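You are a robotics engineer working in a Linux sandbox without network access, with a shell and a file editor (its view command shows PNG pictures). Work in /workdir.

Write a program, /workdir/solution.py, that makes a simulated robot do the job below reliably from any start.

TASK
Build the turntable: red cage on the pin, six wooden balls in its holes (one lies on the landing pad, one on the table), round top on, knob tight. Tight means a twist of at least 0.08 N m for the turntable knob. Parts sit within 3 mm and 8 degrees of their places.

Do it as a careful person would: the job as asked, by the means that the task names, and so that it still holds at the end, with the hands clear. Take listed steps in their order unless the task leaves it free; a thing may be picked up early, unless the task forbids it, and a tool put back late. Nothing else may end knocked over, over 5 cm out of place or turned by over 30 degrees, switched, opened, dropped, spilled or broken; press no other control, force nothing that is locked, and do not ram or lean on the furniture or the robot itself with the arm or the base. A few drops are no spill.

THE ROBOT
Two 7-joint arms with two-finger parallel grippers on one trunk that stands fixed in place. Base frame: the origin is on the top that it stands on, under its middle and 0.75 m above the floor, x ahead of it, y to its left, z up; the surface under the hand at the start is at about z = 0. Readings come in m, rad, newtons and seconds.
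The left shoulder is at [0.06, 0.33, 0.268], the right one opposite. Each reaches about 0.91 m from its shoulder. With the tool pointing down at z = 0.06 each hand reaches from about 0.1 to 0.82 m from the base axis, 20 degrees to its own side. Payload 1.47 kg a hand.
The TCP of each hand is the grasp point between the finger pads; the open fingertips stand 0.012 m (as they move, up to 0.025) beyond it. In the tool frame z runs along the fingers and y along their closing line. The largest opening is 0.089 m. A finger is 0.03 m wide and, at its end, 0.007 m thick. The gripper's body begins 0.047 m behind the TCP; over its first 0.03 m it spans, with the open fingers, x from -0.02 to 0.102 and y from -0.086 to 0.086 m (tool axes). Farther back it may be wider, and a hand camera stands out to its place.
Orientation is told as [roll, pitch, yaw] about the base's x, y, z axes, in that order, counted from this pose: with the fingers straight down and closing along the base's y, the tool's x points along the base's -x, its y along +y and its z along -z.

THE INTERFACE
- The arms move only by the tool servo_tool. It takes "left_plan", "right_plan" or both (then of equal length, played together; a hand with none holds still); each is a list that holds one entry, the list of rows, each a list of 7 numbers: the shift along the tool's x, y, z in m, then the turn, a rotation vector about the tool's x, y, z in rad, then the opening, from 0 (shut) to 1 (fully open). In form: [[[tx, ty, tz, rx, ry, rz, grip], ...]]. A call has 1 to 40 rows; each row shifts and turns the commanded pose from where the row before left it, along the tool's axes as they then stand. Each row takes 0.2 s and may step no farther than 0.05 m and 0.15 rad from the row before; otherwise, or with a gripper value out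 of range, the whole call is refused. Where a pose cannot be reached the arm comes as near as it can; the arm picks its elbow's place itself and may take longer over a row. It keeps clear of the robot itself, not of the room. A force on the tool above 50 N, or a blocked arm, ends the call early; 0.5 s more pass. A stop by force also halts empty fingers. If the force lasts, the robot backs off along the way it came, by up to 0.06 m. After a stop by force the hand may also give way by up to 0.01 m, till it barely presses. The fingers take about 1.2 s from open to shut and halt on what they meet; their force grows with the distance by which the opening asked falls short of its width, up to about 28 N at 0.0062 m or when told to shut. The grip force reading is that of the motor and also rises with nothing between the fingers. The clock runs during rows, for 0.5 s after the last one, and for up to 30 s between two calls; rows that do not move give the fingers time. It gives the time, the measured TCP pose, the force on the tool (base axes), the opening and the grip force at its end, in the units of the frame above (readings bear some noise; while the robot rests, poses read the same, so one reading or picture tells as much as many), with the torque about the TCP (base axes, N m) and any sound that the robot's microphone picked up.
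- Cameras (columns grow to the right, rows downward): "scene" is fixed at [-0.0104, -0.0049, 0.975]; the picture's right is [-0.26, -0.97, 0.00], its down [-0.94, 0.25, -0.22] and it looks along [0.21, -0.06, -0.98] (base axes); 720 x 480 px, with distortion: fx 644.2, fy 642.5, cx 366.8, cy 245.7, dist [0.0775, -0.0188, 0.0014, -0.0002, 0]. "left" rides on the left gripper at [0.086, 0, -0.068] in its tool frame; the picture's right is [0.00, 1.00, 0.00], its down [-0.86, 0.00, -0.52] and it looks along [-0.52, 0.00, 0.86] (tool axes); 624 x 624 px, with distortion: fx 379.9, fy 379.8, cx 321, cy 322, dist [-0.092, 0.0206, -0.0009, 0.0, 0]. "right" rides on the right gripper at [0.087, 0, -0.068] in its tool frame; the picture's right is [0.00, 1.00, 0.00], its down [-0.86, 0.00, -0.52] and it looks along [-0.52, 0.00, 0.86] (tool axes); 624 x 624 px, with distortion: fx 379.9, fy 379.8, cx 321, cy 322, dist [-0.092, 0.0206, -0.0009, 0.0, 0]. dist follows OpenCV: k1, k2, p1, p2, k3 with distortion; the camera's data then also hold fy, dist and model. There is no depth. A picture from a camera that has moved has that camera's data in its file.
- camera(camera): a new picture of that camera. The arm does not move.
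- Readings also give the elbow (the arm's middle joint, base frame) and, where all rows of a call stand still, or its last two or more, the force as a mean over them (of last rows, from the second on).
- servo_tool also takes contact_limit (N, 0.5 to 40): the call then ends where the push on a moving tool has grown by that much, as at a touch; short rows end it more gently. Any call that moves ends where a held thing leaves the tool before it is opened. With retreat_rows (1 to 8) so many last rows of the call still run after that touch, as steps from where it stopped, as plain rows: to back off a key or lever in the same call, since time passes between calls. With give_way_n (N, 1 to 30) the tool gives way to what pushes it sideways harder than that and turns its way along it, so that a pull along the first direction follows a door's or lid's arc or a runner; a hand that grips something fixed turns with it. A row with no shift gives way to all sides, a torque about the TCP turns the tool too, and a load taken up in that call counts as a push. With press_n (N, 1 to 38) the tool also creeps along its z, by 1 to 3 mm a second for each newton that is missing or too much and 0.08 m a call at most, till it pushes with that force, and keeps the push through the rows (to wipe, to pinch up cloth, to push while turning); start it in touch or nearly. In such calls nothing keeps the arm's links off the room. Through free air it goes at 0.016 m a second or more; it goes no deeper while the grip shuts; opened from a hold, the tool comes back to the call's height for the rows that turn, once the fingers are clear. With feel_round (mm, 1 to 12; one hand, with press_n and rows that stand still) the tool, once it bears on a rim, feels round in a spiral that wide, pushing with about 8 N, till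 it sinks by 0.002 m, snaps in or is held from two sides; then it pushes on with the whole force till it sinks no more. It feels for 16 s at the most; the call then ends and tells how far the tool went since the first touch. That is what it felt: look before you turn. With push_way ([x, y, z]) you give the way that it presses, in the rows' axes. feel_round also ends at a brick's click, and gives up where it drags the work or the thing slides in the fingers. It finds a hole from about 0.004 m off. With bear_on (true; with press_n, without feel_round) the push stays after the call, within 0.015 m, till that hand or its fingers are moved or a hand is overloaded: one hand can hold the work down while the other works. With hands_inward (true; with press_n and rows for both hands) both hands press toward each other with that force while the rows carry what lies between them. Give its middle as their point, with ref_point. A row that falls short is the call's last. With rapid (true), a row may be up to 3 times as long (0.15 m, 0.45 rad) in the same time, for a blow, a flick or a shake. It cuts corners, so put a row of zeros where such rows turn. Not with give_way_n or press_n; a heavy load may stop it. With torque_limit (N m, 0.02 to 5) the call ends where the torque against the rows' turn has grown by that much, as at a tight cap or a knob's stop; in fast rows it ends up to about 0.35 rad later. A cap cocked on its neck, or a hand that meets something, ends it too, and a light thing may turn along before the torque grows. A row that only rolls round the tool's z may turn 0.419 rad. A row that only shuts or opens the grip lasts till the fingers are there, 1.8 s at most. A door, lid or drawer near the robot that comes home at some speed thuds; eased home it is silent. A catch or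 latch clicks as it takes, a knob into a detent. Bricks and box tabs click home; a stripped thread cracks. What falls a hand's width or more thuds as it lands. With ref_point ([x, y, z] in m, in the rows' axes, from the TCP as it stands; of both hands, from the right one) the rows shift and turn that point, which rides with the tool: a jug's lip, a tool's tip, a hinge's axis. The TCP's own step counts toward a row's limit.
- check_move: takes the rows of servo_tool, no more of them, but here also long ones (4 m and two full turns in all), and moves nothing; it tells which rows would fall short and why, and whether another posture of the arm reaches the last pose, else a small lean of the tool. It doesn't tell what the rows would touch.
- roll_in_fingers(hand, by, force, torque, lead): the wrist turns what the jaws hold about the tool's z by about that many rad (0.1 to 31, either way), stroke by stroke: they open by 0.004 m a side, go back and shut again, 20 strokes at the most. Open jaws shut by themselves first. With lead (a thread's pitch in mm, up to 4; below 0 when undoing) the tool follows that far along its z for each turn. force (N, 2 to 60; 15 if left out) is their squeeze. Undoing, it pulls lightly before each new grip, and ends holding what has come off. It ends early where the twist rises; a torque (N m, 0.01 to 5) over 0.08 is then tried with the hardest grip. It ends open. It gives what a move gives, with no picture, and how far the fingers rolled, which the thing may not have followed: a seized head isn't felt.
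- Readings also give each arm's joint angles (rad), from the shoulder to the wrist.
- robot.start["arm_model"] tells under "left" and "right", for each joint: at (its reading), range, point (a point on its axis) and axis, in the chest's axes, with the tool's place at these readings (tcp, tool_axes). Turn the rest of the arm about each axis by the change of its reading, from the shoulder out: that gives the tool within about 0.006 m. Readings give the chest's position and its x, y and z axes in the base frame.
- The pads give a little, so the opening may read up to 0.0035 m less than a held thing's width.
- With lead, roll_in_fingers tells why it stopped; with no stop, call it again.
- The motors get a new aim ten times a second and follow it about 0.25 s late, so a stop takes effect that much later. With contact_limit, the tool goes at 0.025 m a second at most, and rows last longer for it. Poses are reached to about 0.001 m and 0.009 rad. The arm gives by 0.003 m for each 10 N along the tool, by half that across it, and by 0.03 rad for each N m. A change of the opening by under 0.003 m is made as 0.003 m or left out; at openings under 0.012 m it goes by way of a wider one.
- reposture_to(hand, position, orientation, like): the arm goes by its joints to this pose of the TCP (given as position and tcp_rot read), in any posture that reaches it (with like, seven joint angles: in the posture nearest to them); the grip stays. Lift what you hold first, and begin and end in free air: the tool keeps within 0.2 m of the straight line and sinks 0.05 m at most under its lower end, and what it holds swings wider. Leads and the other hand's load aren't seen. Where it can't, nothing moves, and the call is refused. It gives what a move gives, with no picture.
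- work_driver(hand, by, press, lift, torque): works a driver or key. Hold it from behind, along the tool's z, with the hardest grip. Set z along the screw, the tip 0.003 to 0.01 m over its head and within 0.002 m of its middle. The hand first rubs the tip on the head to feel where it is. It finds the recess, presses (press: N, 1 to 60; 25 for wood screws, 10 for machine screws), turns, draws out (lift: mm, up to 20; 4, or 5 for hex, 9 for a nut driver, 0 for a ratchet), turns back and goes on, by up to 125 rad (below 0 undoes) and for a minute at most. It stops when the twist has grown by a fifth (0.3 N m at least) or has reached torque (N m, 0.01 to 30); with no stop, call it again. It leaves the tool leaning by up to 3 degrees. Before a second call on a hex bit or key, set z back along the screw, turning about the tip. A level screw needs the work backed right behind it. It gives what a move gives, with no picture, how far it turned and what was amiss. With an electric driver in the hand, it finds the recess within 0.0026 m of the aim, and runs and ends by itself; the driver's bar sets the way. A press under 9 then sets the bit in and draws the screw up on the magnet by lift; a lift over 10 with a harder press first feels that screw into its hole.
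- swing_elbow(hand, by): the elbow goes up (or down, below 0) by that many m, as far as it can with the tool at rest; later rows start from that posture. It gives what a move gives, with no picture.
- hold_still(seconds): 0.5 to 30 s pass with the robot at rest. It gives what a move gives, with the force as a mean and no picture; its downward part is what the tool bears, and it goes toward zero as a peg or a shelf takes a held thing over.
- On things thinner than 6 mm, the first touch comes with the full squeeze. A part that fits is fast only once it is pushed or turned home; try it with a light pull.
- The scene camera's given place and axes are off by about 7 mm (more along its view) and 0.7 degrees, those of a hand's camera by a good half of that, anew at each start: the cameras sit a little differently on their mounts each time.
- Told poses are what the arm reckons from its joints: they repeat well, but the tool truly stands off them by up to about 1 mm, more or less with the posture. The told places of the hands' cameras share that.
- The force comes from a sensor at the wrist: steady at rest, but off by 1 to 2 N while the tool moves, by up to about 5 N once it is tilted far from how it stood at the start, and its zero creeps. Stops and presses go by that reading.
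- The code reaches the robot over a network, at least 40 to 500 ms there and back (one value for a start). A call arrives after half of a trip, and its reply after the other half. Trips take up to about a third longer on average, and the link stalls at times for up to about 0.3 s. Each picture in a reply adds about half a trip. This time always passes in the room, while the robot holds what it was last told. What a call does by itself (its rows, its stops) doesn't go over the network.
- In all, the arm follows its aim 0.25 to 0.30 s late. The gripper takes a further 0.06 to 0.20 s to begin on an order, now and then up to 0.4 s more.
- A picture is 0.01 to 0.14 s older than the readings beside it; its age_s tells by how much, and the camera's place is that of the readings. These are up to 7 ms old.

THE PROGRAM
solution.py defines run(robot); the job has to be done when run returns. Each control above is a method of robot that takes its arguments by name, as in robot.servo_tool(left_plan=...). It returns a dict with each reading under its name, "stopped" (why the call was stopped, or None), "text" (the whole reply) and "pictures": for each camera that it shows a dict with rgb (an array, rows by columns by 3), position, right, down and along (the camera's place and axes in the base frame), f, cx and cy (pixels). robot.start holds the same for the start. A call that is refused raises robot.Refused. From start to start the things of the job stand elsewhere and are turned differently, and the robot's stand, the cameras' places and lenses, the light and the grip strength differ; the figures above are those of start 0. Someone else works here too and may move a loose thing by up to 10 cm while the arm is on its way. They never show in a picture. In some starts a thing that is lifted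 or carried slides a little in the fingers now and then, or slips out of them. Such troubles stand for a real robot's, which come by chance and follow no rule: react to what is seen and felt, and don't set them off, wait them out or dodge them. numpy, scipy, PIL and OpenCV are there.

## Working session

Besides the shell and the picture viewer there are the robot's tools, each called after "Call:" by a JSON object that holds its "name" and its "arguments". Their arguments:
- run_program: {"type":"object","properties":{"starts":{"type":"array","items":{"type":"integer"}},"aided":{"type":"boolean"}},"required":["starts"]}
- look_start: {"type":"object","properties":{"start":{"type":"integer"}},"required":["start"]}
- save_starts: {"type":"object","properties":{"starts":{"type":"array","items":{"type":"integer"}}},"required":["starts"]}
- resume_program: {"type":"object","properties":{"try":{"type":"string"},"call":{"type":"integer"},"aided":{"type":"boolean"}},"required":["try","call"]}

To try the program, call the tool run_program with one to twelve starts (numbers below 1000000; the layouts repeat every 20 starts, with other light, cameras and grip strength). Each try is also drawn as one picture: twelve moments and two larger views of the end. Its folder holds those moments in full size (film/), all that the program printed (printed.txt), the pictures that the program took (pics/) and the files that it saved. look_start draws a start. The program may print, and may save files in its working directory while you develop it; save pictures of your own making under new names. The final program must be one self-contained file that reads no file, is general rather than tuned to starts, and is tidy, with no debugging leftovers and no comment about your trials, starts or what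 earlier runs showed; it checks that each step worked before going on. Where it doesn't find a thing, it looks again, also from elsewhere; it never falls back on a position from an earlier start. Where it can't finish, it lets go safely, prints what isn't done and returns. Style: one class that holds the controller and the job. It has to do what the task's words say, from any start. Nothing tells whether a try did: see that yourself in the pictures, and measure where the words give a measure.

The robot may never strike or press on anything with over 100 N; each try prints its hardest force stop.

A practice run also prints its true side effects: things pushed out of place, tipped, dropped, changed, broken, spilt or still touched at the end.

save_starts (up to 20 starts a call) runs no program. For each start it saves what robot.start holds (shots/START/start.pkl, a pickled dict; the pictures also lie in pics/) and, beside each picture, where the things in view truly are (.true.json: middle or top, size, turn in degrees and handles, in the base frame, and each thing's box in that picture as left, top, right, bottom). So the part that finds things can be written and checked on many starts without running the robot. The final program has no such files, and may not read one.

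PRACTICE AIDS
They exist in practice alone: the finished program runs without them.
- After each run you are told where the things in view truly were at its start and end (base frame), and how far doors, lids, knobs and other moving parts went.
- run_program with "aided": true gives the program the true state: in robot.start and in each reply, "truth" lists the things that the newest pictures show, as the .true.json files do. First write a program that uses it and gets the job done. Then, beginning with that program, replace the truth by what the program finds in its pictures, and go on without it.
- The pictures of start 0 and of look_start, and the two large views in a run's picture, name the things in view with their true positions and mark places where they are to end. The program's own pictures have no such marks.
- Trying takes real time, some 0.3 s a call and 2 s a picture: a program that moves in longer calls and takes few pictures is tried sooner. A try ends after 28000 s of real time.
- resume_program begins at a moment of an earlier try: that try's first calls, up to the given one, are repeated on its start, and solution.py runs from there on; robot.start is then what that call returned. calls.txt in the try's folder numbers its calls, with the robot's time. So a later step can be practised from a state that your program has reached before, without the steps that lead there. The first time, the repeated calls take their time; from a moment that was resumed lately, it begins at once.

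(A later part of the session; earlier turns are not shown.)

```bash
cd /workdir && ls && cat part_vision.py
```

```text
base.py
data.py
ev.py
meas.py
meas2.py
meas3.py
mont.py
my
part_vision.py
pics
plib.py
proto.py
runs
shots
solution.py
start0
t1.py
t2.py
t3.py
t4.py
t5.py
vis.py
"""Builds the turntable: cage on the pin, six balls in its holes, round top on, knob tight.

Every part is found by fitting its round outlines to the edges in the hand cameras' pictures.
A part's state is [x, y, z, slope of its axis along x, slope along y, turn about its axis].
A tool pose is (position, matrix whose columns are the tool's axes). Units: m, rad, N.
"""
from types import SimpleNamespace

import cv2
import numpy as np
from scipy.ndimage import map_coordinates
from scipy.optimize import least_squares
from scipy.spatial.transform import Rotation

UP = np.array([0.0, 0.0, 1.0])

# The parts. A disc's origin is the middle of its upper face, a ball's or the knob's its centre.
BALL_RADIUS = 0.0095
HOLE_CIRCLE = 0.035
PIN_TIP = 0.049

# Colour steps from the inside of an outline to its outside; the best row counts.
WOOD = np.array([[0.8, 0.5, -0.3], [-0.3, 0.3, 0.9]])
RED = np.array([[0.7, -0.9, 0.0]])
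LIGHT = np.array([[0.6, 0.6, 0.6]])
ANY = np.vstack([LIGHT, WOOD, RED, -LIGHT, -WOOD, -RED])

# Outlines: (radius, height over the origin, side, colour step, number of the cage's hole).
# Side 1 shows only on the half that faces the camera, -1 only on the far half, 0 all round.
OUTLINES = {
    "stand": [(0.056, 0.0, 0, WOOD, None), (0.0336, 0.0, 0, LIGHT, None),
              (0.0365, 0.0, 0, -LIGHT, None)],
    "stand rim": [(0.056, 0.0, 0, WOOD, None)],
    "stand front": [(0.056, 0.0, 1, WOOD, None)],
    "cage": [(0.05, 0.0, -1, RED, None), (0.05, -0.0043, 1, RED, None)]
    + [(0.0101, height, side, -RED, hole)
       for hole in range(6) for height, side in ((0.0, 1), (-0.0043, -1))],
    "top": [(0.054, 0.0, 0, WOOD, None), (0.0055, 0.012, 0, -LIGHT, None)],
    "top rim": [(0.054, 0.0, 0, WOOD, None)],
    "cage rim": [(0.05, 0.0, 0, RED, None)],
    "knob": [(0.013, 0.008, -1, -LIGHT, None), (0.013, -0.008, 1, -LIGHT, None)],
    "ball": [(BALL_RADIUS, 0.0, 0, ANY, None)],
}
DISCS = ("stand", "cage", "top")
FACE_RADII = {"stand": (0.025, 0.045), "cage": (0.01, 0.02), "top": (0.03, 0.043),
              "knob": (0.004, 0.009), "ball": (0.005,)}
USUAL_HEIGHT = {"stand": 0.0385, "cage": 0.013, "top": 0.014, "knob": 0.012, "ball": 0.016}


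def unit(vector):
    return vector / np.maximum(np.linalg.norm(vector, axis=-1, keepdims=True), 1e-12)


def heading(angle):
    return np.stack([np.cos(angle), np.sin(angle), np.zeros_like(angle)], axis=-1)


def gap(a, b):
    """Distance between two places, seen from above."""
    return np.linalg.norm(np.asarray(a)[..., :2] - np.asarray(b)[..., :2], axis=-1)


def upright(point):
    """The state of a part that stands level at this point."""
    return np.r_[point[:3], 0.0, 0.0, 0.0]


def axis_of(state):
    return unit(np.concatenate([state[..., 3:5], np.ones_like(state[..., :1])], axis=-1))


def make_view(picture, mount):
    """A picture with its camera; mount is the camera's shift and turn from its told place."""
    left, _, right = np.linalg.svd(np.array([picture[k] for k in ("right", "down", "along")]).T)
    return SimpleNamespace(
        rgb=cv2.GaussianBlur(np.asarray(picture["rgb"], np.float32), (0, 0), 0.8),
        told_place=np.array(picture["position"], float), told_axes=left @ right, mount=mount,
        focal=np.array([picture["f"], picture.get("fy", picture["f"])]),
        centre=np.array([picture["cx"], picture["cy"]]),
        dist=np.array(picture.get("dist", np.zeros(5)), float), grain={})


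def eye(view):
    return view.told_place + view.told_axes @ view.mount[:3]


def project(view, points):
    """The pixels of points in the base frame; those far out of view land outside the picture."""
    local = (points - eye(view)) @ view.told_axes @ Rotation.from_rotvec(view.mount[3:]).as_matrix()
    x, y = (np.clip(local[..., i] / np.maximum(local[..., 2], 1e-3), -1.3, 1.3) for i in (0, 1))
    k1, k2, p1, p2, k3 = view.dist
    r2 = x * x + y * y
    radial = 1 + r2 * (k1 + r2 * (k2 + r2 * k3))
    bent = [x * radial + 2 * p1 * x * y + p2 * (r2 + 2 * x * x),
            y * radial + 2 * p2 * x * y + p1 * (r2 + 2 * y * y)]
    return np.stack(bent, axis=-1) * view.focal + view.centre


def in_picture(view, pixels, margin=3):
    return np.all((pixels > margin) & (pixels < np.array(view.rgb.shape[1::-1]) - 1 - margin), -1)


def sample(image, pixels):
    where = [pixels[..., 1], pixels[..., 0]]
    return np.stack([map_coordinates(image[..., i], where, order=1, mode="nearest")
                     for i in range(image.shape[2])], axis=-1)


def outline(view, kind, state, count=48):
    """Pixels [..., outline, point], outward normals and visibility of a part's outlines."""
    middle = state[..., None, :3]
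    axis = unit(eye(view) - middle) if kind == "ball" else axis_of(state)[..., None, :]
    second = unit(np.cross(axis, [1.0, 0.0, 0.0]))
    first = np.cross(second, axis)
    angles = np.linspace(0, 2 * np.pi, count, endpoint=False)[:, None]
    outward = np.cos(angles) * first + np.sin(angles) * second
    circles, shown = [], []
    for radius, height, side, _, hole in OUTLINES[kind]:
        points = middle + height * axis + radius * outward
        if hole is not None:
            angle = state[..., None, 5:] + hole * np.pi / 3
            points = points + HOLE_CIRCLE * (np.cos(angle) * first + np.sin(angle) * second)
        circles.append(points)
        shown.append(side * np.sum(outward * (eye(view) - points), axis=-1) >= 0)
    pixels = project(view, np.stack(circles, axis=-3))
    along = unit(np.roll(pixels, -1, axis=-2) - np.roll(pixels, 1, axis=-2))
    normals = np.stack([-along[..., 1], along[..., 0]], axis=-1)
    return pixels, normals, np.stack(shown, axis=-2)


def edge_grain(view, blur):
    """Per pixel the doubled direction of the colour edge, of length near 1 on any clear edge."""
    if blur not in view.grain:
        image = cv2.GaussianBlur(np.sqrt(view.rgb + 8), (0, 0), blur)
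        dy, dx = np.gradient(image, axis=(0, 1))
        xx, yy, xy = (dx * dx).sum(-1), (dy * dy).sum(-1), (dx * dy).sum(-1)
        view.grain[blur] = np.dstack([xx - yy, 2 * xy]) / (xx + yy + 0.015 / blur)[..., None]
    return view.grain[blur]


def outline_score(view, kind, states, blur):
    """For each state, how well edges run along its outlines: up to 1."""
    scores = []
    for batch in np.array_split(states, len(states) // 2000 + 1):
        pixels, normals, shown = outline(view, kind, batch, 24)
        grain = sample(edge_grain(view, blur), pixels)
        x, y = normals[..., 0], normals[..., 1]
        agree = (x * x - y * y) * grain[..., 0] + 2 * x * y * grain[..., 1]
        scores.append((agree * shown * in_picture(view, pixels)).sum((1, 2)) / shown.sum((1, 2)))
    return np.concatenate(scores)


def find_edges(view, kind, state, reach):
    """The strongest fitting edge within reach pixels across each point of the outlines."""
    pixels, normals, shown = outline(view, kind, state)
    steps = np.arange(-reach - 1.5, reach + 1.6, 0.5)
    colours = sample(view.rgb, pixels[..., None, :] + normals[..., None, :] * steps[:, None])
    falls = colours[..., :-4, :] - colours[..., 4:, :]
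    strength = np.stack([(fall @ line[3].T).max(-1) for fall, line in zip(falls, OUTLINES[kind])])
    best = strength[..., 1:-1].argmax(-1)[..., None] + 1
    before, peak, after = (np.take_along_axis(strength, best + i, -1)[..., 0] for i in (-1, 0, 1))
    bend = np.minimum(before - 2 * peak + after, -1e-6)
    offset = steps[best[..., 0] + 2] + np.clip(0.25 * (before - after) / bend, -0.5, 0.5)
    found = shown & in_picture(view, pixels) & (peak > np.maximum(3.0, np.maximum(before, after)))
    return SimpleNamespace(pixels=pixels + normals * offset[..., None], normals=normals,
                           shown=shown, found=found, offset=offset)


def misfit(views, kind, state, edges):
    return np.concatenate([((outline(view, kind, state)[0] - e.pixels) * e.normals).sum(-1)[e.found]
                           for view, e in zip(views, edges)])


def support(view, kind, state):
    """The share of a part's visible outlines that lies on edges of the right colours."""
    edges = find_edges(view, kind, state, 3)
    slack = max(1.2, 0.0006 * view.focal[0] / np.linalg.norm(eye(view) - state[:3]))
    return (edges.found & (abs(edges.offset) < slack)).sum() / edges.shown.sum()


def fit(views, kind, guess, spread, reaches, mount_spread=np.zeros(6)):
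    """The state near guess that suits the edges. With mount_spread it also adjusts the mount."""
    mount = views[0].mount
    start, spread = np.r_[guess, mount], np.r_[spread, mount_spread]
    free = np.diag(spread)[spread > 0]

    def state_at(change):
        values = start + change @ free
        mount[:] = values[6:]
        return values[:6]

    change = np.zeros(len(free))
    for reach in reaches:
        edges = [find_edges(view, kind, state_at(change), reach) for view in views]
        change = least_squares(lambda c: np.r_[misfit(views, kind, state_at(c), edges), 0.3 * c],
                               change, loss="cauchy", f_scale=0.2 * reach, max_nfev=15).x
    return state_at(change)


def varied(state, *ways):
    """All states made by adding to state one row of each list of changes."""
    states = state[None]
    for changes in ways:
        states = (states[:, None] + changes[None]).reshape(-1, 6)
    return states


def shifts(direction, reach, step):
    """Changes of a state along a direction, which may leave out the state's last entries."""
    count = int(round(reach / step))
    return np.arange(-count, count + 1)[:, None] * step * np.pad(direction, (0, 6 - len(direction)))


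def has_colour(kind, colours):
    red, green, blue = np.moveaxis(colours + 1.0, -1, 0)
    if kind == "cage":
        return (green < 0.52 * red) & (blue > 0.55 * green)
    if kind == "knob":
        return (red < 110) & (green > 0.72 * red) & (green < 1.2 * red) & (blue > 0.55 * red)
    pale = (red > 50) & (green > 0.68 * red) & (green < 1.03 * red) & (blue > 0.38 * red)
    return pale & ((blue < 0.86 * red) | (red > 240))


def ring_colours(view, states, radii):
    """The colours on level rings round each state."""
    ring = (np.array(radii)[:, None, None] * heading(np.arange(8) * np.pi / 4)).reshape(-1, 3)
    return sample(view.rgb, project(view, states[..., None, :3] + ring))


def likeness(view, kind, states):
    """For each state, how much the picture looks like such a part there: up to 1."""
    fits = in_picture(view, project(view, states[:, :3]))
    face = ring_colours(view, states[fits], FACE_RADII[kind])
    coloured = has_colour(kind, face).mean(-1) > 0.6
    if kind == "knob":
        around = ring_colours(view, states[fits], [0.022])
        coloured &= np.median(around.sum(-1), axis=-1) > 1.15 * np.median(face.sum(-1), axis=-1)
    fits[fits] = coloured
    scores = np.zeros(len(states))
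    if kind in DISCS:
        scores[fits] = outline_score(view, kind + " rim", states[fits], 3.0)
    else:
        scores[fits] = outline_score(view, kind, states[fits], 0.7)
    return scores


def candidates(view, kind, around, reach):
    """The states at which a part of this kind seems to lie near a point, best first."""
    step = (4.0 if kind in DISCS else 1.5) * (eye(view)[2] - around[2]) / view.focal[0]
    states = varied(upright(around), shifts([1, 0], reach, step), shifts([0, 1], reach, step))
    scores, found = likeness(view, kind, states), []
    while len(found) < 25 and scores.max() > 0.3:
        found.append(states[scores.argmax()])
        scores[gap(states, found[-1]) < 1.5 * OUTLINES[kind][0][0]] = 0
    return found


def best_of(views, kind, states, blur=0.7):
    return states[sum(outline_score(view, kind, states, blur) for view in views).argmax()]


def measure(views, kind, guess, depth):
    """The state and least support of a part that the first view shows at guess, give or take
    depth along the line of sight."""
    sight = guess[:3] - eye(views[0])
    pixel = np.linalg.norm(sight) / views[0].focal[0]
    if kind in DISCS:
        tilt = 0.0 if kind == "stand" else 0.2
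        state = best_of(views, kind + " rim", varied(
            guess, shifts(unit(sight), depth, 0.004), shifts([1, 0], 3 * pixel, 3 * pixel),
            shifts([0, 1], 3 * pixel, 3 * pixel), shifts([0, 0, 0, 1], 2 * tilt, 0.13),
            shifts([0, 0, 0, 0, 1], 2 * tilt, 0.13)), 3.0)
        state = fit(views, kind + " rim", state, [0.01, 0.01, 0.01, tilt, tilt, 0], (6, 3))
        if kind == "cage":
            state = best_of(views, kind, varied(state, shifts([0, 0, 0, 0, 0, 1], 0.52, 0.04)), 1.5)
        state = fit(views, kind, state, [0.01, 0.01, 0.01, tilt, tilt, 0.2 * (kind == "cage")], (4, 2))
    else:
        state = best_of(views, kind, varied(
            guess, shifts(unit(sight), depth, 2 * pixel), shifts([1, 0], 2 * pixel, pixel),
            shifts([0, 1], 2 * pixel, pixel)))
        state = fit(views, kind, state, [0.003, 0.003, 0.003, 0, 0, 0], (2, 2))
    return state, min(support(view, kind, state) for view in views)
```

```bash
cd /workdir && cat proto.py && cat t1.py t5.py mont.py ev.py data.py
```

```text
import numpy as np, cv2, pickle, builtins
from scipy.spatial.transform import Rotation as Rot
_f=open("log.txt","w")
def log(*a): builtins.print(*a,file=_f,flush=True)
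np.set_printoptions(suppress=True,precision=4)
UP=np.array([0,0,1.]); R0=np.diag([-1.,1.,-1.])
SH={'left':np.array([0.06,0.33,0.268]),'right':np.array([0.06,-0.33,0.268])}
def unit(v): return v/np.linalg.norm(v)
def orient(yaw,lean=0.,axis=UP):
    y=unit(np.cross(axis,[np.cos(yaw),np.sin(yaw),0])); z=-axis
    return np.column_stack([np.cross(y,z),y,z])@Rot.from_rotvec([0,lean,0]).as_matrix()
def tip(w): return np.sqrt(0.055**2-(w/2-0.009)**2)-0.030
def bearing(h,p): return np.arctan2(p[1]-SH[h][1],p[0]-SH[h][0])
def wrist(h,p,R):
    b=p-0.247*R[:,2]-SH[h]; o=unit(b*[1,1,0]); o=unit(o-R[:,2]*(o@R[:,2]))
    return np.linalg.norm(b-0.076*o)
class B:
    def __init__(s,robot):
        s.r=robot; s.last=robot.start; s.n=0
        s.aim={h:s.pose(h) for h in SH}; s.w={h:s.last[h+'_width'] if s.last[h+'_finger_force']<5 else 0 for h in SH}
        s.truth=robot.start.get('truth')
    def pose(s,h): return np.array(s.last[h+'_position']),Rot.from_euler('xyz',s.last[h+'_tcp_rot']).as_matrix()@R0
    def note(s,h):
        l=s.last
        ex={k:v for k,v in l.items() if not k.startswith(('left_','right_','chest','left j','right j')) and k not in('text','truth','pictures','time','stopped')}
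        log('t=%.1f'%l['time'],h[0],l[h+'_position'],'e',np.round((np.array(l[h+'_position'])-s.aim[h][0])*1000,1),l[h+'_tcp_rot'],'F',l[h+'_wrist_force'],'T',l[h+'_ft_torque'],'w',l[h+'_width'],l[h+'_finger_force'],('STOP '+l['stopped']) if l['stopped'] else '',ex or '')
    def split(s,h,p,R,near=np.pi):
        yaw=np.arctan2(-R[0,1],R[1,1]); b=bearing(h,p)
        yaw=b+near+(yaw-b-near+np.pi)%(2*np.pi)-np.pi
        return yaw,Rot.from_matrix(orient(yaw).T@R).as_rotvec()
    def rows(s,h,poses,step,turn=0.13):
        p0,Ra=s.aim[h]; out=[]
        y0,t0=s.split(h,p0,Ra,np.pi+s.last[h+'_joint angles'][6]*(1 if h=='left' else -1))
        for p,R in poses:
            y1,t1=s.split(h,p,R)
            n=int(max(1,np.ceil(np.linalg.norm(p-p0)/step),np.ceil((abs(y1-y0)+np.linalg.norm(t1-t0))/turn)))
            for i in range(1,n+1):
                Rn=orient(y0+(y1-y0)*i/n)@Rot.from_rotvec(t0+(t1-t0)*i/n).as_matrix()
                out.append([*map(float,Ra.T@(p-p0)/n),*map(float,Rot.from_matrix(Ra.T@Rn).as_rotvec()),min(1.,s.w[h]/0.089)]); Ra=Rn
            p0,y0,t0=p,y1,t1
        return out
    def move(s,h,*poses,step=0.04,w=None,settle=1,turn=0.13,**kw):
        if w is not None: s.w[h]=w
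        rows=s.rows(h,poses,step,turn); rows+=[[0]*6+rows[-1][6:]]*settle
        for i in range(0,len(rows),40):
            s.last=s.r.servo_tool(**{h+'_plan':[rows[i:i+40]]},**kw)
            if s.last['stopped']: break
        if s.last['stopped'] and 'contact_limit' in kw:
            d=unit(poses[-1][0]-s.aim[h][0]); s.aim[h]=(s.aim[h][0]+d*(d@(s.pose(h)[0]-s.aim[h][0])),poses[-1][1])
        elif s.last['stopped'] or 'press_n' in kw: s.aim[h]=s.pose(h)
        else: s.aim[h]=poses[-1]
        s.note(h); return s.last['stopped']
    def up(s,h,dz,**kw): return s.move(h,(s.aim[h][0]+UP*dz,s.aim[h][1]),**kw)
    def grip(s,h,w):
        s.w[h]=w; s.last=s.r.servo_tool(**{h+'_plan':[[[0]*6+[min(1.,w/0.089)]]]}); s.note(h)
    def pic(s,c,tag=''):
        r=s.r.camera(camera=c)
        d={k:v for k,v in s.last.items() if k not in('pictures','arm_model')}
        d.update(pic=r['pictures'][c],cam=c,tag=tag,truth=r.get('truth')); s.truth=r.get('truth')
        pickle.dump(d,open('p%03d.pkl'%s.n,'wb')); log('pic',s.n,c,tag); s.n+=1
    def true(s,name,near=None):
        c=[t for t in s.truth if t['name']==name]
        if near is not None: c.sort(key=lambda t:np.linalg.norm(np.array(t['centre'])-near))
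        log('   true',name,c[0]['centre'],c[0]['yaw'],c[0]['tilt'])
        return np.array(c[0]['centre']),c[0]
    def go(s,h,p,R,z=0.13,**kw):
        p0,Ra=s.aim[h]
        return s.move(h,(np.r_[p0[:2],max(z,p0[2])],Ra),(np.r_[p[:2],max(z,p[2])],R),(np.array(p),R),**kw)
    def look(s,h,t,d,yaw,lean=0,tag='',**kw):
        R=orient(yaw,lean)
        s.go(h,t-R@(np.array([-0.3,0,0.954])*d+[0.086,0,-0.068]),R,**kw); s.pic(h,tag)
    def park(s,h):
        p=np.array([0.3,0.22,0.3]) if h=='left' else np.array([0.27,-0.55,0.33])
        s.go(h,p,orient(bearing(h,p)+(0.5 if h=='left' else -0.5)),z=0.27)
    def pick(s,h,name,c,R,w,depth):
        yaw=np.arctan2(-R[0,1],R[1,1])
        g=c-R[:,2]*(tip(w)-depth)
        s.go(h,g+UP*0.1,R,w=w+0.014); s.pic(h,name+' far'); c,_=s.true(name,c)
        g=c-R[:,2]*(tip(w)-depth)
        s.move(h,(g+UP*0.035,R)); s.pic(h,name+' near'); c,_=s.true(name,c)
        g=c-R[:,2]*(tip(w)-depth)
        s.move(h,(g,R),step=0.004,contact_limit=4); s.grip(h,0); s.pic(h,name+' gripped')
        return R.T@(c-g)
def run(robot):
    b=B(robot); T=b.truth
    cage=b.true('ball cage')[0]; st=np.array([cage[0],cage[1]-0.238,0.038])
    balls=[np.array(t['centre']) for t in T if t['name']=='wooden ball']; top=b.true('round top')[0]; knob=b.true('turntable knob')[0]
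    b.park('left'); h='right'; a=bearing(h,st)
    for yaw,lean,d in [(-0.5,0,0.3),(-0.7,0.25,0.2),(-1.6,0,0.24),(-2.6,-0.2,0.2)]: b.look(h,st,d,a+yaw,lean,'cal')
    b.park(h); b.pic('scene'); h='left'
    for yaw,lean,d in [(-0.5,0,0.3),(-0.5,-0.3,0.17),(0.8,0.25,0.2),(2.0,0,0.17)]: b.look(h,st,d,yaw,lean,'cal')
    b.look(h,st+[0.05,0.2,-0.03],0.33,0,0.2,'survey')
    R=orient(0)
    o=b.pick(h,'ball cage',cage,R,0.026,-0.002)
    b.go(h,st+UP*(0.049+0.009+0.005)-R@o,R,z=0.125,step=0.025); b.pic(h,'cage held'); b.true('ball cage')
    if b.move(h,(st+UP*0.008-R@o,R),step=0.002,contact_limit=5) and b.aim[h][0][2]>(st+UP*0.012-R@o)[2]:
        b.move(h,b.aim[h],settle=5,press_n=6,feel_round=3); log(b.last['text'][:300])
        b.move(h,(np.r_[b.aim[h][0][:2],(st+UP*0.008-R@o)[2]],R),step=0.002,contact_limit=5)
    b.grip(h,0.036); b.up(h,0.06); b.pic(h,'cage on'); c,t=b.true('ball cage')
    for k,p in enumerate(balls):
        R=orient(0.6 if p[2]<0.012 else 0)
        o=b.pick(h,'wooden ball',p,R,0.019,0.005)
        ph=np.radians(t['yaw']+60*k); yaw=(ph+0.7)%np.pi-0.7; R=orient(yaw)
        hole=np.r_[c[:2]+0.035*np.array([np.cos(ph),np.sin(ph)]),0.0545]
        b.go(h,hole+UP*0.02-R@o,R,z=0.12,step=0.025); b.pic(h,'ball held'); b.true('wooden ball',hole)
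        b.move(h,(hole-R@o,R),step=0.004,contact_limit=4); b.grip(h,0.0245); b.up(h,0.06); b.pic(h,'ball in'); b.true('wooden ball',hole); c,t=b.true('ball cage')
    b.park(h); h='right'
    yaw=bearing(h,top)-0.7
    for lean in np.arange(0,0.6,0.03):
        R=orient(yaw,lean); R2=orient(a-0.5,lean)
        if wrist(h,top-R[:,2]*0.025,R)>0.148 and wrist(h,st+UP*0.028-R2[:,2]*0.025,R2)>0.148: break
    log('lean',lean)
    o=b.pick(h,'round top',top,R,0.036,0.001-0.015*np.tan(lean)); log(b.last['right_joint angles'])
    b.up(h,0.05); b.pic(h,'top lifted'); b.true('round top'); R=R2
    b.go(h,st+UP*(0.049+0.009+0.005)-R@o,R,z=0.13,step=0.025); b.pic(h,'top held'); c,_=b.true('round top')
    o=R.T@(c-b.aim[h][0])
    if b.move(h,(st+UP*0.027-R@o,R),step=0.002,contact_limit=5) and b.aim[h][0][2]>(st+UP*0.031-R@o)[2]:
        b.move(h,b.aim[h],settle=5,press_n=6,feel_round=3,push_way=list(map(float,-R[2]))); log(b.last['text'][:300])
    b.grip(h,0.046); b.up(h,0.06); b.pic(h,'top on'); b.true('round top')
    b.park(h); h='left'
    o=b.pick(h,'turntable knob',knob,orient(0),0.028,0.004); R=orient(3.8)
    b.go(h,st+UP*(0.049+0.008+0.005)-R@o,R,z=0.125,step=0.025); b.pic(h,'knob held'); b.true('turntable knob')
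    b.up(h,-0.015,step=0.001,contact_limit=3); b.pic(h,'knob set'); b.true('turntable knob')
    b.move(h,(b.aim[h][0],orient(0.6)),press_n=4); b.pic(h,'knob started'); b.true('turntable knob')
    for i in range(5):
        b.last=robot.roll_in_fingers(hand=h,by=20,lead=1.0,torque=0.12); b.aim[h]=b.pose(h); b.note(h); log([l for l in b.last['text'].split('\n') if not l.startswith(('left_','right_','chest'))])
        b.pic(h,'rolled'); b.true('turntable knob')
        if b.last['stopped'] or 'twist' in b.last['text']: break
    b.grip(h,0.05); b.up(h,0.06); b.pic(h,'done'); b.park(h)
from part_vision import *
import pickle,glob,time,sys
np.set_printoptions(suppress=True,linewidth=200,precision=2)
def loadall(d): return [pickle.load(open(f,'rb')) for f in sorted(glob.glob(d+'/p*.pkl'))]
def calib(P):
    cage=[t for t in P[0]['truth'] if t['name']=='ball cage'][0]['centre']
    M={};S={}
    for h in('left','right'):
        m=np.zeros(6); vs=[make_view(p['pic'],m) for p in P if p['tag']=='cal' and p['cam']==h]
        s=upright(np.array([cage[0],cage[1]-0.238,0.038]))
        ms=np.r_[[0.004]*3,[0.007]*3]
        s=fit(vs,'rim',s,[.01,.01,0,0,0,0],(24,12,5),ms)
        s=fit(vs,'stand',s,[.01,.01,.001,0,0,0],(3,2),ms)
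        M[h]=m;S[h]=s
        if __name__=='__main__': print(h,m*1000,(s[:3]-[cage[0],cage[1]-0.238,0.038])*1000,np.array([support(v,'stand',s) for v in vs]))
    return M,S
if __name__=='__main__':
  for d in ['runs/005_start3']+sorted(glob.glob('runs/007*')):
    P=loadall(d); t=time.time(); M,S=calib(P); pickle.dump((M,S),open(d+'/cal.pk','wb'))
    # cage dims
    vs=[make_view(p['pic'],M['left']) for p in P if p['tag'] in('ball cage far','ball cage near')]
    c=[t for t in P[0]['truth'] if t['name']=='ball cage'][0]['centre']
    out=[]
    for th in (0.003,0.0035,0.004,0.0045,0.005):
      for r in (0.0102,0.0105,0.0108):
        OUTLINES['cage']=[(0.05, 0.0, -1, RED, None), (0.05, -th, 1, RED, None)]+[(r, height, side, -RED, hole) for hole in range(6) for height, side in ((0.0, 1), (-th, -1))]
        s=fit(vs,'cage',np.r_[c[:2],0.015,0,0,np.radians(-78)],[.005,.005,.005,.1,.1,.1],(5,2))
        e=misfit(vs,'cage',s,[find_edges(v,'cage',s,2) for v in vs]); out.append((np.mean(np.minimum(abs(e),0.7)),th,r,(s[:5]-np.r_[c[:2],0,0,0])*1000))
    print('   ',min(out,key=lambda o:o[0]))
from t1 import *
from data import KN
D=['runs/005_start3']+sorted(glob.glob('runs/007*'))
rng=np.random.default_rng(0)
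for d in D:
    P=loadall(d); M,S=pickle.load(open(d+'/cal.pk','rb')); o=[]; t0=time.time()
    for i,p in enumerate(P):
        if not p['tag'].endswith(' far'): continue
        n=p['tag'][:-4]; k=KN[n]; h=p['cam']
        c=min([np.array(t['centre']) for t in p['truth'] if t['name']==n],key=lambda c:gap(c,p[h+'_position']))-UP*0.003*(k=='top')
        vs=[make_view(q['pic'],M[h]) for q in P[i:i+2]]
        cs=candidates(vs[0],k,c+rng.normal(0,0.002,3),0.02)
        if not cs: o.append(k+' NONE'); continue
        s,sup=measure(vs,k,cs[0],0.012)
        o.append('%s%s %.2f'%(k[0],np.round((s[:3]-c)*1000,1),sup))
    print(' '.join(o),'%.1fs'%(time.time()-t0))
    # survey by two far views
    vs=[make_view(P[i]['pic'],M['left']) for i in (9,5)]
    for k in ('ball','knob'):
        tr=[np.array(t['centre']) for t in P[9]['truth'] if KN.get(t['name'])==k]; T=[];F=[]
        for c in candidates(vs[0],k,np.r_[eye(vs[0])[:2],USUAL_HEIGHT[k]],0.25):
            s,sup=measure(vs,k,c,0.02); lk=min(likeness(v,k,s[None])[0] for v in vs)
            (T if min(gap(t,s) for t in tr)<0.005 else F).append((round(float(lk),2),round(float(sup),2)))
        print('    ',k,T,'FALSE',sorted(F)[::-1][:3])
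import sys,pickle,cv2,numpy as np
d=sys.argv[1]; ids=[int(x) for x in sys.argv[2:]]
ims=[]
for i in ids:
    p=pickle.load(open(f'{d}/p{i:03d}.pkl','rb'))
    im=p['pic']['rgb'][:,:,::-1].copy()
    if im.shape[0]!=624: im=cv2.resize(im,(624,624))
    cv2.putText(im,f"{i} {p['tag']}",(5,20),0,0.6,(0,255,0),2); ims.append(im)
c=2 if len(ims)<=4 else 3
while len(ims)%c: ims.append(ims[0]*0)
cv2.imwrite('my/m.png',np.vstack([np.hstack(ims[i:i+c]) for i in range(0,len(ims),c)]))
import sys,glob,pickle,numpy as np
from scipy.spatial.transform import Rotation as Rot
N={'ball cage','wooden ball','round top','turntable knob'}
for d in sys.argv[1:]:
    print(d); g=None
    for f in sorted(glob.glob(d+'/p*.pkl')):
        p=pickle.load(open(f,'rb')); h=p['cam']
        if h=='scene': continue
        P=np.array(p[h+'_position']); R=Rot.from_euler('xyz',p[h+'_tcp_rot']).as_matrix()@np.diag([-1,1,-1])
        t=min([t for t in p['truth'] if t['name'] in N],key=lambda t:np.linalg.norm(t['centre']-P-R[:,2]*0.022))
        o=R.T@(t['centre']-P)*1000
        if 'gripped' in p['tag']: g=o
        if 'held' in p['tag'] and (np.linalg.norm(o-g)>1.8 or (t['tilt']>1 and 'wooden' not in t['name'])): print('  ',f[-8:-4],p['tag'],np.round(g,1),np.round(o,1),t['tilt'],p[h+'_width'])
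        if ('far' in p['tag'] or 'near' in p['tag']) and np.linalg.norm((t['centre']-P-R[:,2]*0.022)[:2])>0.003: print('  moved',f[-8:-4],p['tag'],np.round(o,1))
import pickle,glob,json,os,numpy as np
KN={'ball cage':'cage','wooden ball':'ball','round top':'top','turntable knob':'knob'}
def starts(cams=('left','right')):
    for d in sorted(glob.glob('shots/*'),key=lambda s:int(s[6:])):
        s=pickle.load(open(d+'/start.pkl','rb'))
        T=json.load(open(d+'/pics/000_scene.true.json'))['things']
        tr=[(KN[t['name']],np.array(t['centre'])) for t in T if t['name'] in KN]
        tr.append(('stand',np.array([tr[0][1][0],tr[0][1][1]-0.238,0.038])))
        for c in cams: yield d,c,s['pictures'][c],tr
```

```bash
cd /workdir && ls runs runs/007_start15 | head -120 && cat runs/007_start15/log.txt | cut -c1-220 | head -60 && python3 mont.py runs/007_start15 9 15 16 20 21 25
```

```text
runs:
002_start1
003_start3
004_start3
005_start3
006_start3
007_start14
007_start15
007_start23
007_start4
007_start8

runs/007_start15:
cal.pk
calls.txt
film
film.png
log.txt
p000.pkl
p001.pkl
p002.pkl
p003.pkl
p004.pkl
p005.pkl
p006.pkl
p007.pkl
p008.pkl
p009.pkl
p010.pkl
p011.pkl
p012.pkl
p013.pkl
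p014.pkl
p015.pkl
p016.pkl
p017.pkl
p018.pkl
p019.pkl
p020.pkl
p021.pkl
p022.pkl
p023.pkl
p024.pkl
p025.pkl
p026.pkl
p027.pkl
p028.pkl
p029.pkl
p030.pkl
p031.pkl
p032.pkl
p033.pkl
p034.pkl
p035.pkl
p036.pkl
p037.pkl
p038.pkl
p039.pkl
p040.pkl
p041.pkl
p042.pkl
p043.pkl
p044.pkl
p045.pkl
p046.pkl
p047.pkl
p048.pkl
p049.pkl
p050.pkl
p051.pkl
p052.pkl
p053.pkl
p054.pkl
p055.pkl
p056.pkl
p057.pkl
pics
printed.txt
solution.py
   true ball cage [0.31, 0.048, 0.013] -78.0 0
   true round top [0.333, -0.36, 0.019] 89.0 0
   true turntable knob [0.36, -0.064, 0.012] -90.0 0
t=2.3 l [0.3001, 0.2203, 0.2997] e [ 0.1  0.3 -0.3] [0.0, 0.004, 0.07] F [-0.1, -0.3, -0.1] T [0.04, -0.01, -0.01] w 0.0888 0.0  
t=4.3 r [0.3063, -0.1903, 0.2559] e [ 0.3 -0.3 -0.3] [0.0, -0.002, 0.009] F [-0.3, -0.2, 0.2] T [0.03, -0.04, 0.0] w 0.0888 0.0  
pic 0 right cal
t=6.5 r [0.365, -0.2002, 0.1505] e [ 0.4  0.3 -0. ] [0.0, 0.248, -0.186] F [-0.3, -0.3, 0.0] T [0.04, -0.05, 0.0] w 0.0888 0.0  
pic 1 right cal
t=9.7 r [0.3169, -0.2022, 0.1984] e [ 0.4  0.2 -0.6] [0.003, 0.002, -1.091] F [-0.1, -0.2, 0.0] T [0.03, -0.01, 0.0] w 0.0888 0.0  
pic 2 right cal
t=13.1 r [0.3094, -0.1907, 0.1629] e [-0.1  0.2 -0.6] [0.002, -0.201, -2.089] F [-0.1, -0.1, 0.2] T [0.02, -0.01, 0.0] w 0.0888 0.1  
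pic 3 right cal
t=16.9 r [0.2695, -0.5504, 0.3288] e [-0.5 -0.4 -1.2] [0.0, 0.0, -1.313] F [-0.2, -0.3, 0.0] T [0.04, -0.02, 0.0] w 0.0888 0.0  
pic 4 scene 
t=20.5 l [0.3059, -0.1887, 0.2551] e [-0.6 -0.6 -1.1] [0.002, 0.0, -0.501] F [-0.1, 0.1, -0.1] T [-0.01, -0.01, 0.0] w 0.0888 0.0  
pic 5 left cal
t=22.5 l [0.3148, -0.1927, 0.138] e [-0.1 -0.  -0.3] [0.0, -0.302, -0.497] F [-0.5, 0.1, -0.4] T [-0.03, -0.09, 0.0] w 0.0888 0.0  
pic 6 left cal
t=27.0 l [0.3484, -0.1497, 0.1505] e [-0.3  0.4 -0. ] [-0.002, 0.246, 0.798] F [0.1, -0.2, -0.3] T [0.02, 0.02, 0.0] w 0.0888 0.0  
pic 7 left cal
t=30.8 l [0.2953, -0.1582, 0.1318] e [-0.1 -0.  -0.4] [0.0, -0.002, 2.004] F [0.1, -0.1, 0.0] T [0.02, 0.02, 0.01] w 0.0888 0.0  
pic 8 left cal
t=35.6 l [0.3965, 0.0097, 0.2524] e [ 0.2 -0.3 -0.1] [-0.002, 0.203, 0.003] F [-0.1, -0.2, -0.2] T [0.03, -0.01, -0.01] w 0.0888 0.0  
pic 9 left survey
t=38.8 l [0.3098, 0.048, 0.1395] e [-0.2  0.  -0.4] [0.003, 0.002, -0.002] F [-0.1, -0.3, -0.1] T [0.04, -0.01, -0.01] w 0.0396 0.0  
pic 10 left ball cage far
   true ball cage [0.31, 0.048, 0.013] -78.0 0
t=40.2 l [0.3096, 0.0486, 0.0747] e [-0.4  0.6 -0.2] [0.002, 0.002, -0.002] F [-0.4, 0.0, -0.3] T [0.01, -0.04, -0.02] w 0.0396 0.0  
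pic 11 left ball cage near
   true ball cage [0.31, 0.048, 0.013] -78.0 0
t=43.0 l [0.3095, 0.0479, 0.0398] e [-0.5 -0.1 -0.1] [0.002, 0.002, -0.002] F [-0.1, -0.2, 0.0] T [0.02, -0.01, 0.01] w 0.0396 0.0  
t=44.4 l [0.3095, 0.048, 0.0398] e [-0.5  0.  -0.1] [0.002, 0.002, -0.002] F [-0.1, 0.2, 0.4] T [-0.01, 0.0, 0.0] w 0.0276 27.9  
pic 12 left ball cage gripped
t=48.4 l [0.3094, -0.1899, 0.1275] e [-0.6  0.1 -0.4] [0.002, 0.002, -0.002] F [0.0, 0.1, -0.5] T [0.0, 0.01, 0.0] w 0.0276 27.5  
pic 13 left cage held
   true ball cage [0.31, -0.19, 0.101] -78.0 0
t=55.0 l [0.3099, -0.1907, 0.0738] e [-0.1 -0.7  0.9] [0.002, 0.002, -0.002] F [-0.1, 0.7, 2.9] T [0.04, 0.01, 0.01] w 0.0276 27.2  
t=56.3 l [0.3096, -0.1899, 0.0716] e [-0.4  0.1 -1.3] [0.002, 0.002, -0.002] F [0.0, 0.0, 0.1] T [0.0, 0.0, 0.0] w 0.0364 0.1  
t=57.5 l [0.3094, -0.1896, 0.1313] e [-0.6  0.4 -1.6] [0.0, 0.0, -0.002] F [-0.2, 0.2, 0.0] T [-0.03, -0.03, 0.01] w 0.0364 0.1  
pic 14 left cage on
   true ball cage [0.31, -0.19, 0.047] -78.0 0
t=59.7 l [0.2614, -0.0417, 0.1328] e [-0.6  0.3 -1.2] [0.002, 0.0, -0.002] F [0.2, -0.3, -0.2] T [0.04, 0.02, -0.01] w 0.0324 0.0  
pic 15 left wooden ball far
   true wooden ball [0.262, -0.042, 0.014] -90.0 101
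t=61.1 l [0.2616, -0.0416, 0.0674] e [-0.4  0.4 -1.6] [0.002, 0.002, -0.002] F [-0.4, -0.3, 0.1] T [0.04, -0.06, 0.01] w 0.0324 0.1  
pic 16 left wooden ball near
   true wooden ball [0.262, -0.042, 0.014] -90.0 101
t=63.9 l [0.2617, -0.042, 0.0331] e [-0.3  0.  -0.9] [0.002, 0.0, -0.002] F [0.0, -0.2, -0.2] T [0.03, 0.0, 0.01] w 0.0324 0.0  
t=65.8 l [0.2617, -0.042, 0.033] e [-0.3  0.  -1. ] [0.0, 0.0, -0.002] F [0.1, -0.3, -0.1] T [0.01, 0.0, 0.0] w 0.0188 27.7  
pic 17 left wooden ball gripped
t=70.8 l [0.3164, -0.2242, 0.0935] e [-0.9  0.  -1. ] [0.002, 0.002, 1.777] F [-0.1, 0.1, -0.1] T [-0.02, -0.01, 0.0] w 0.0188 27.7  
pic 18 left ball held
   true wooden ball [0.316, -0.224, 0.077] 12.0 101
t=72.8 l [0.3173, -0.2237, 0.0725] e [ 0.   0.5 -2. ] [0.002, 0.0, 1.777] F [-0.4, 0.0, 0.1] T [0.01, -0.06, 0.01] w 0.0188 28.0  
t=73.8 l [0.3173, -0.2237, 0.0725] e [ 0.   0.5 -2. ] [0.002, 0.0, 1.777] F [-0.3, -0.2, 0.0] T [0.03, -0.03, 0.01] w 0.024 0.1  
t=75.1 l [0.3168, -0.224, 0.1336] e [-0.5  0.2 -0.9] [0.002, 0.002, 1.777] F [-0.2, 0.2, -0.2] T [-0.03, -0.03, 0.0] w 0.024 0.1  
pic 19 left ball in
   true wooden ball [0.317, -0.224, 0.048] 15.0 83
   true ball cage [0.31, -0.19, 0.047] -78.0 0
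t=79.7 l [0.2617, -0.0858, 0.133] e [-0.3  0.2 -1. ] [-0.002, 0.0, 0.004] F [-0.1, -0.1, -0.1] T [0.01, -0.02, 0.0] w 0.0328 0.1  
```

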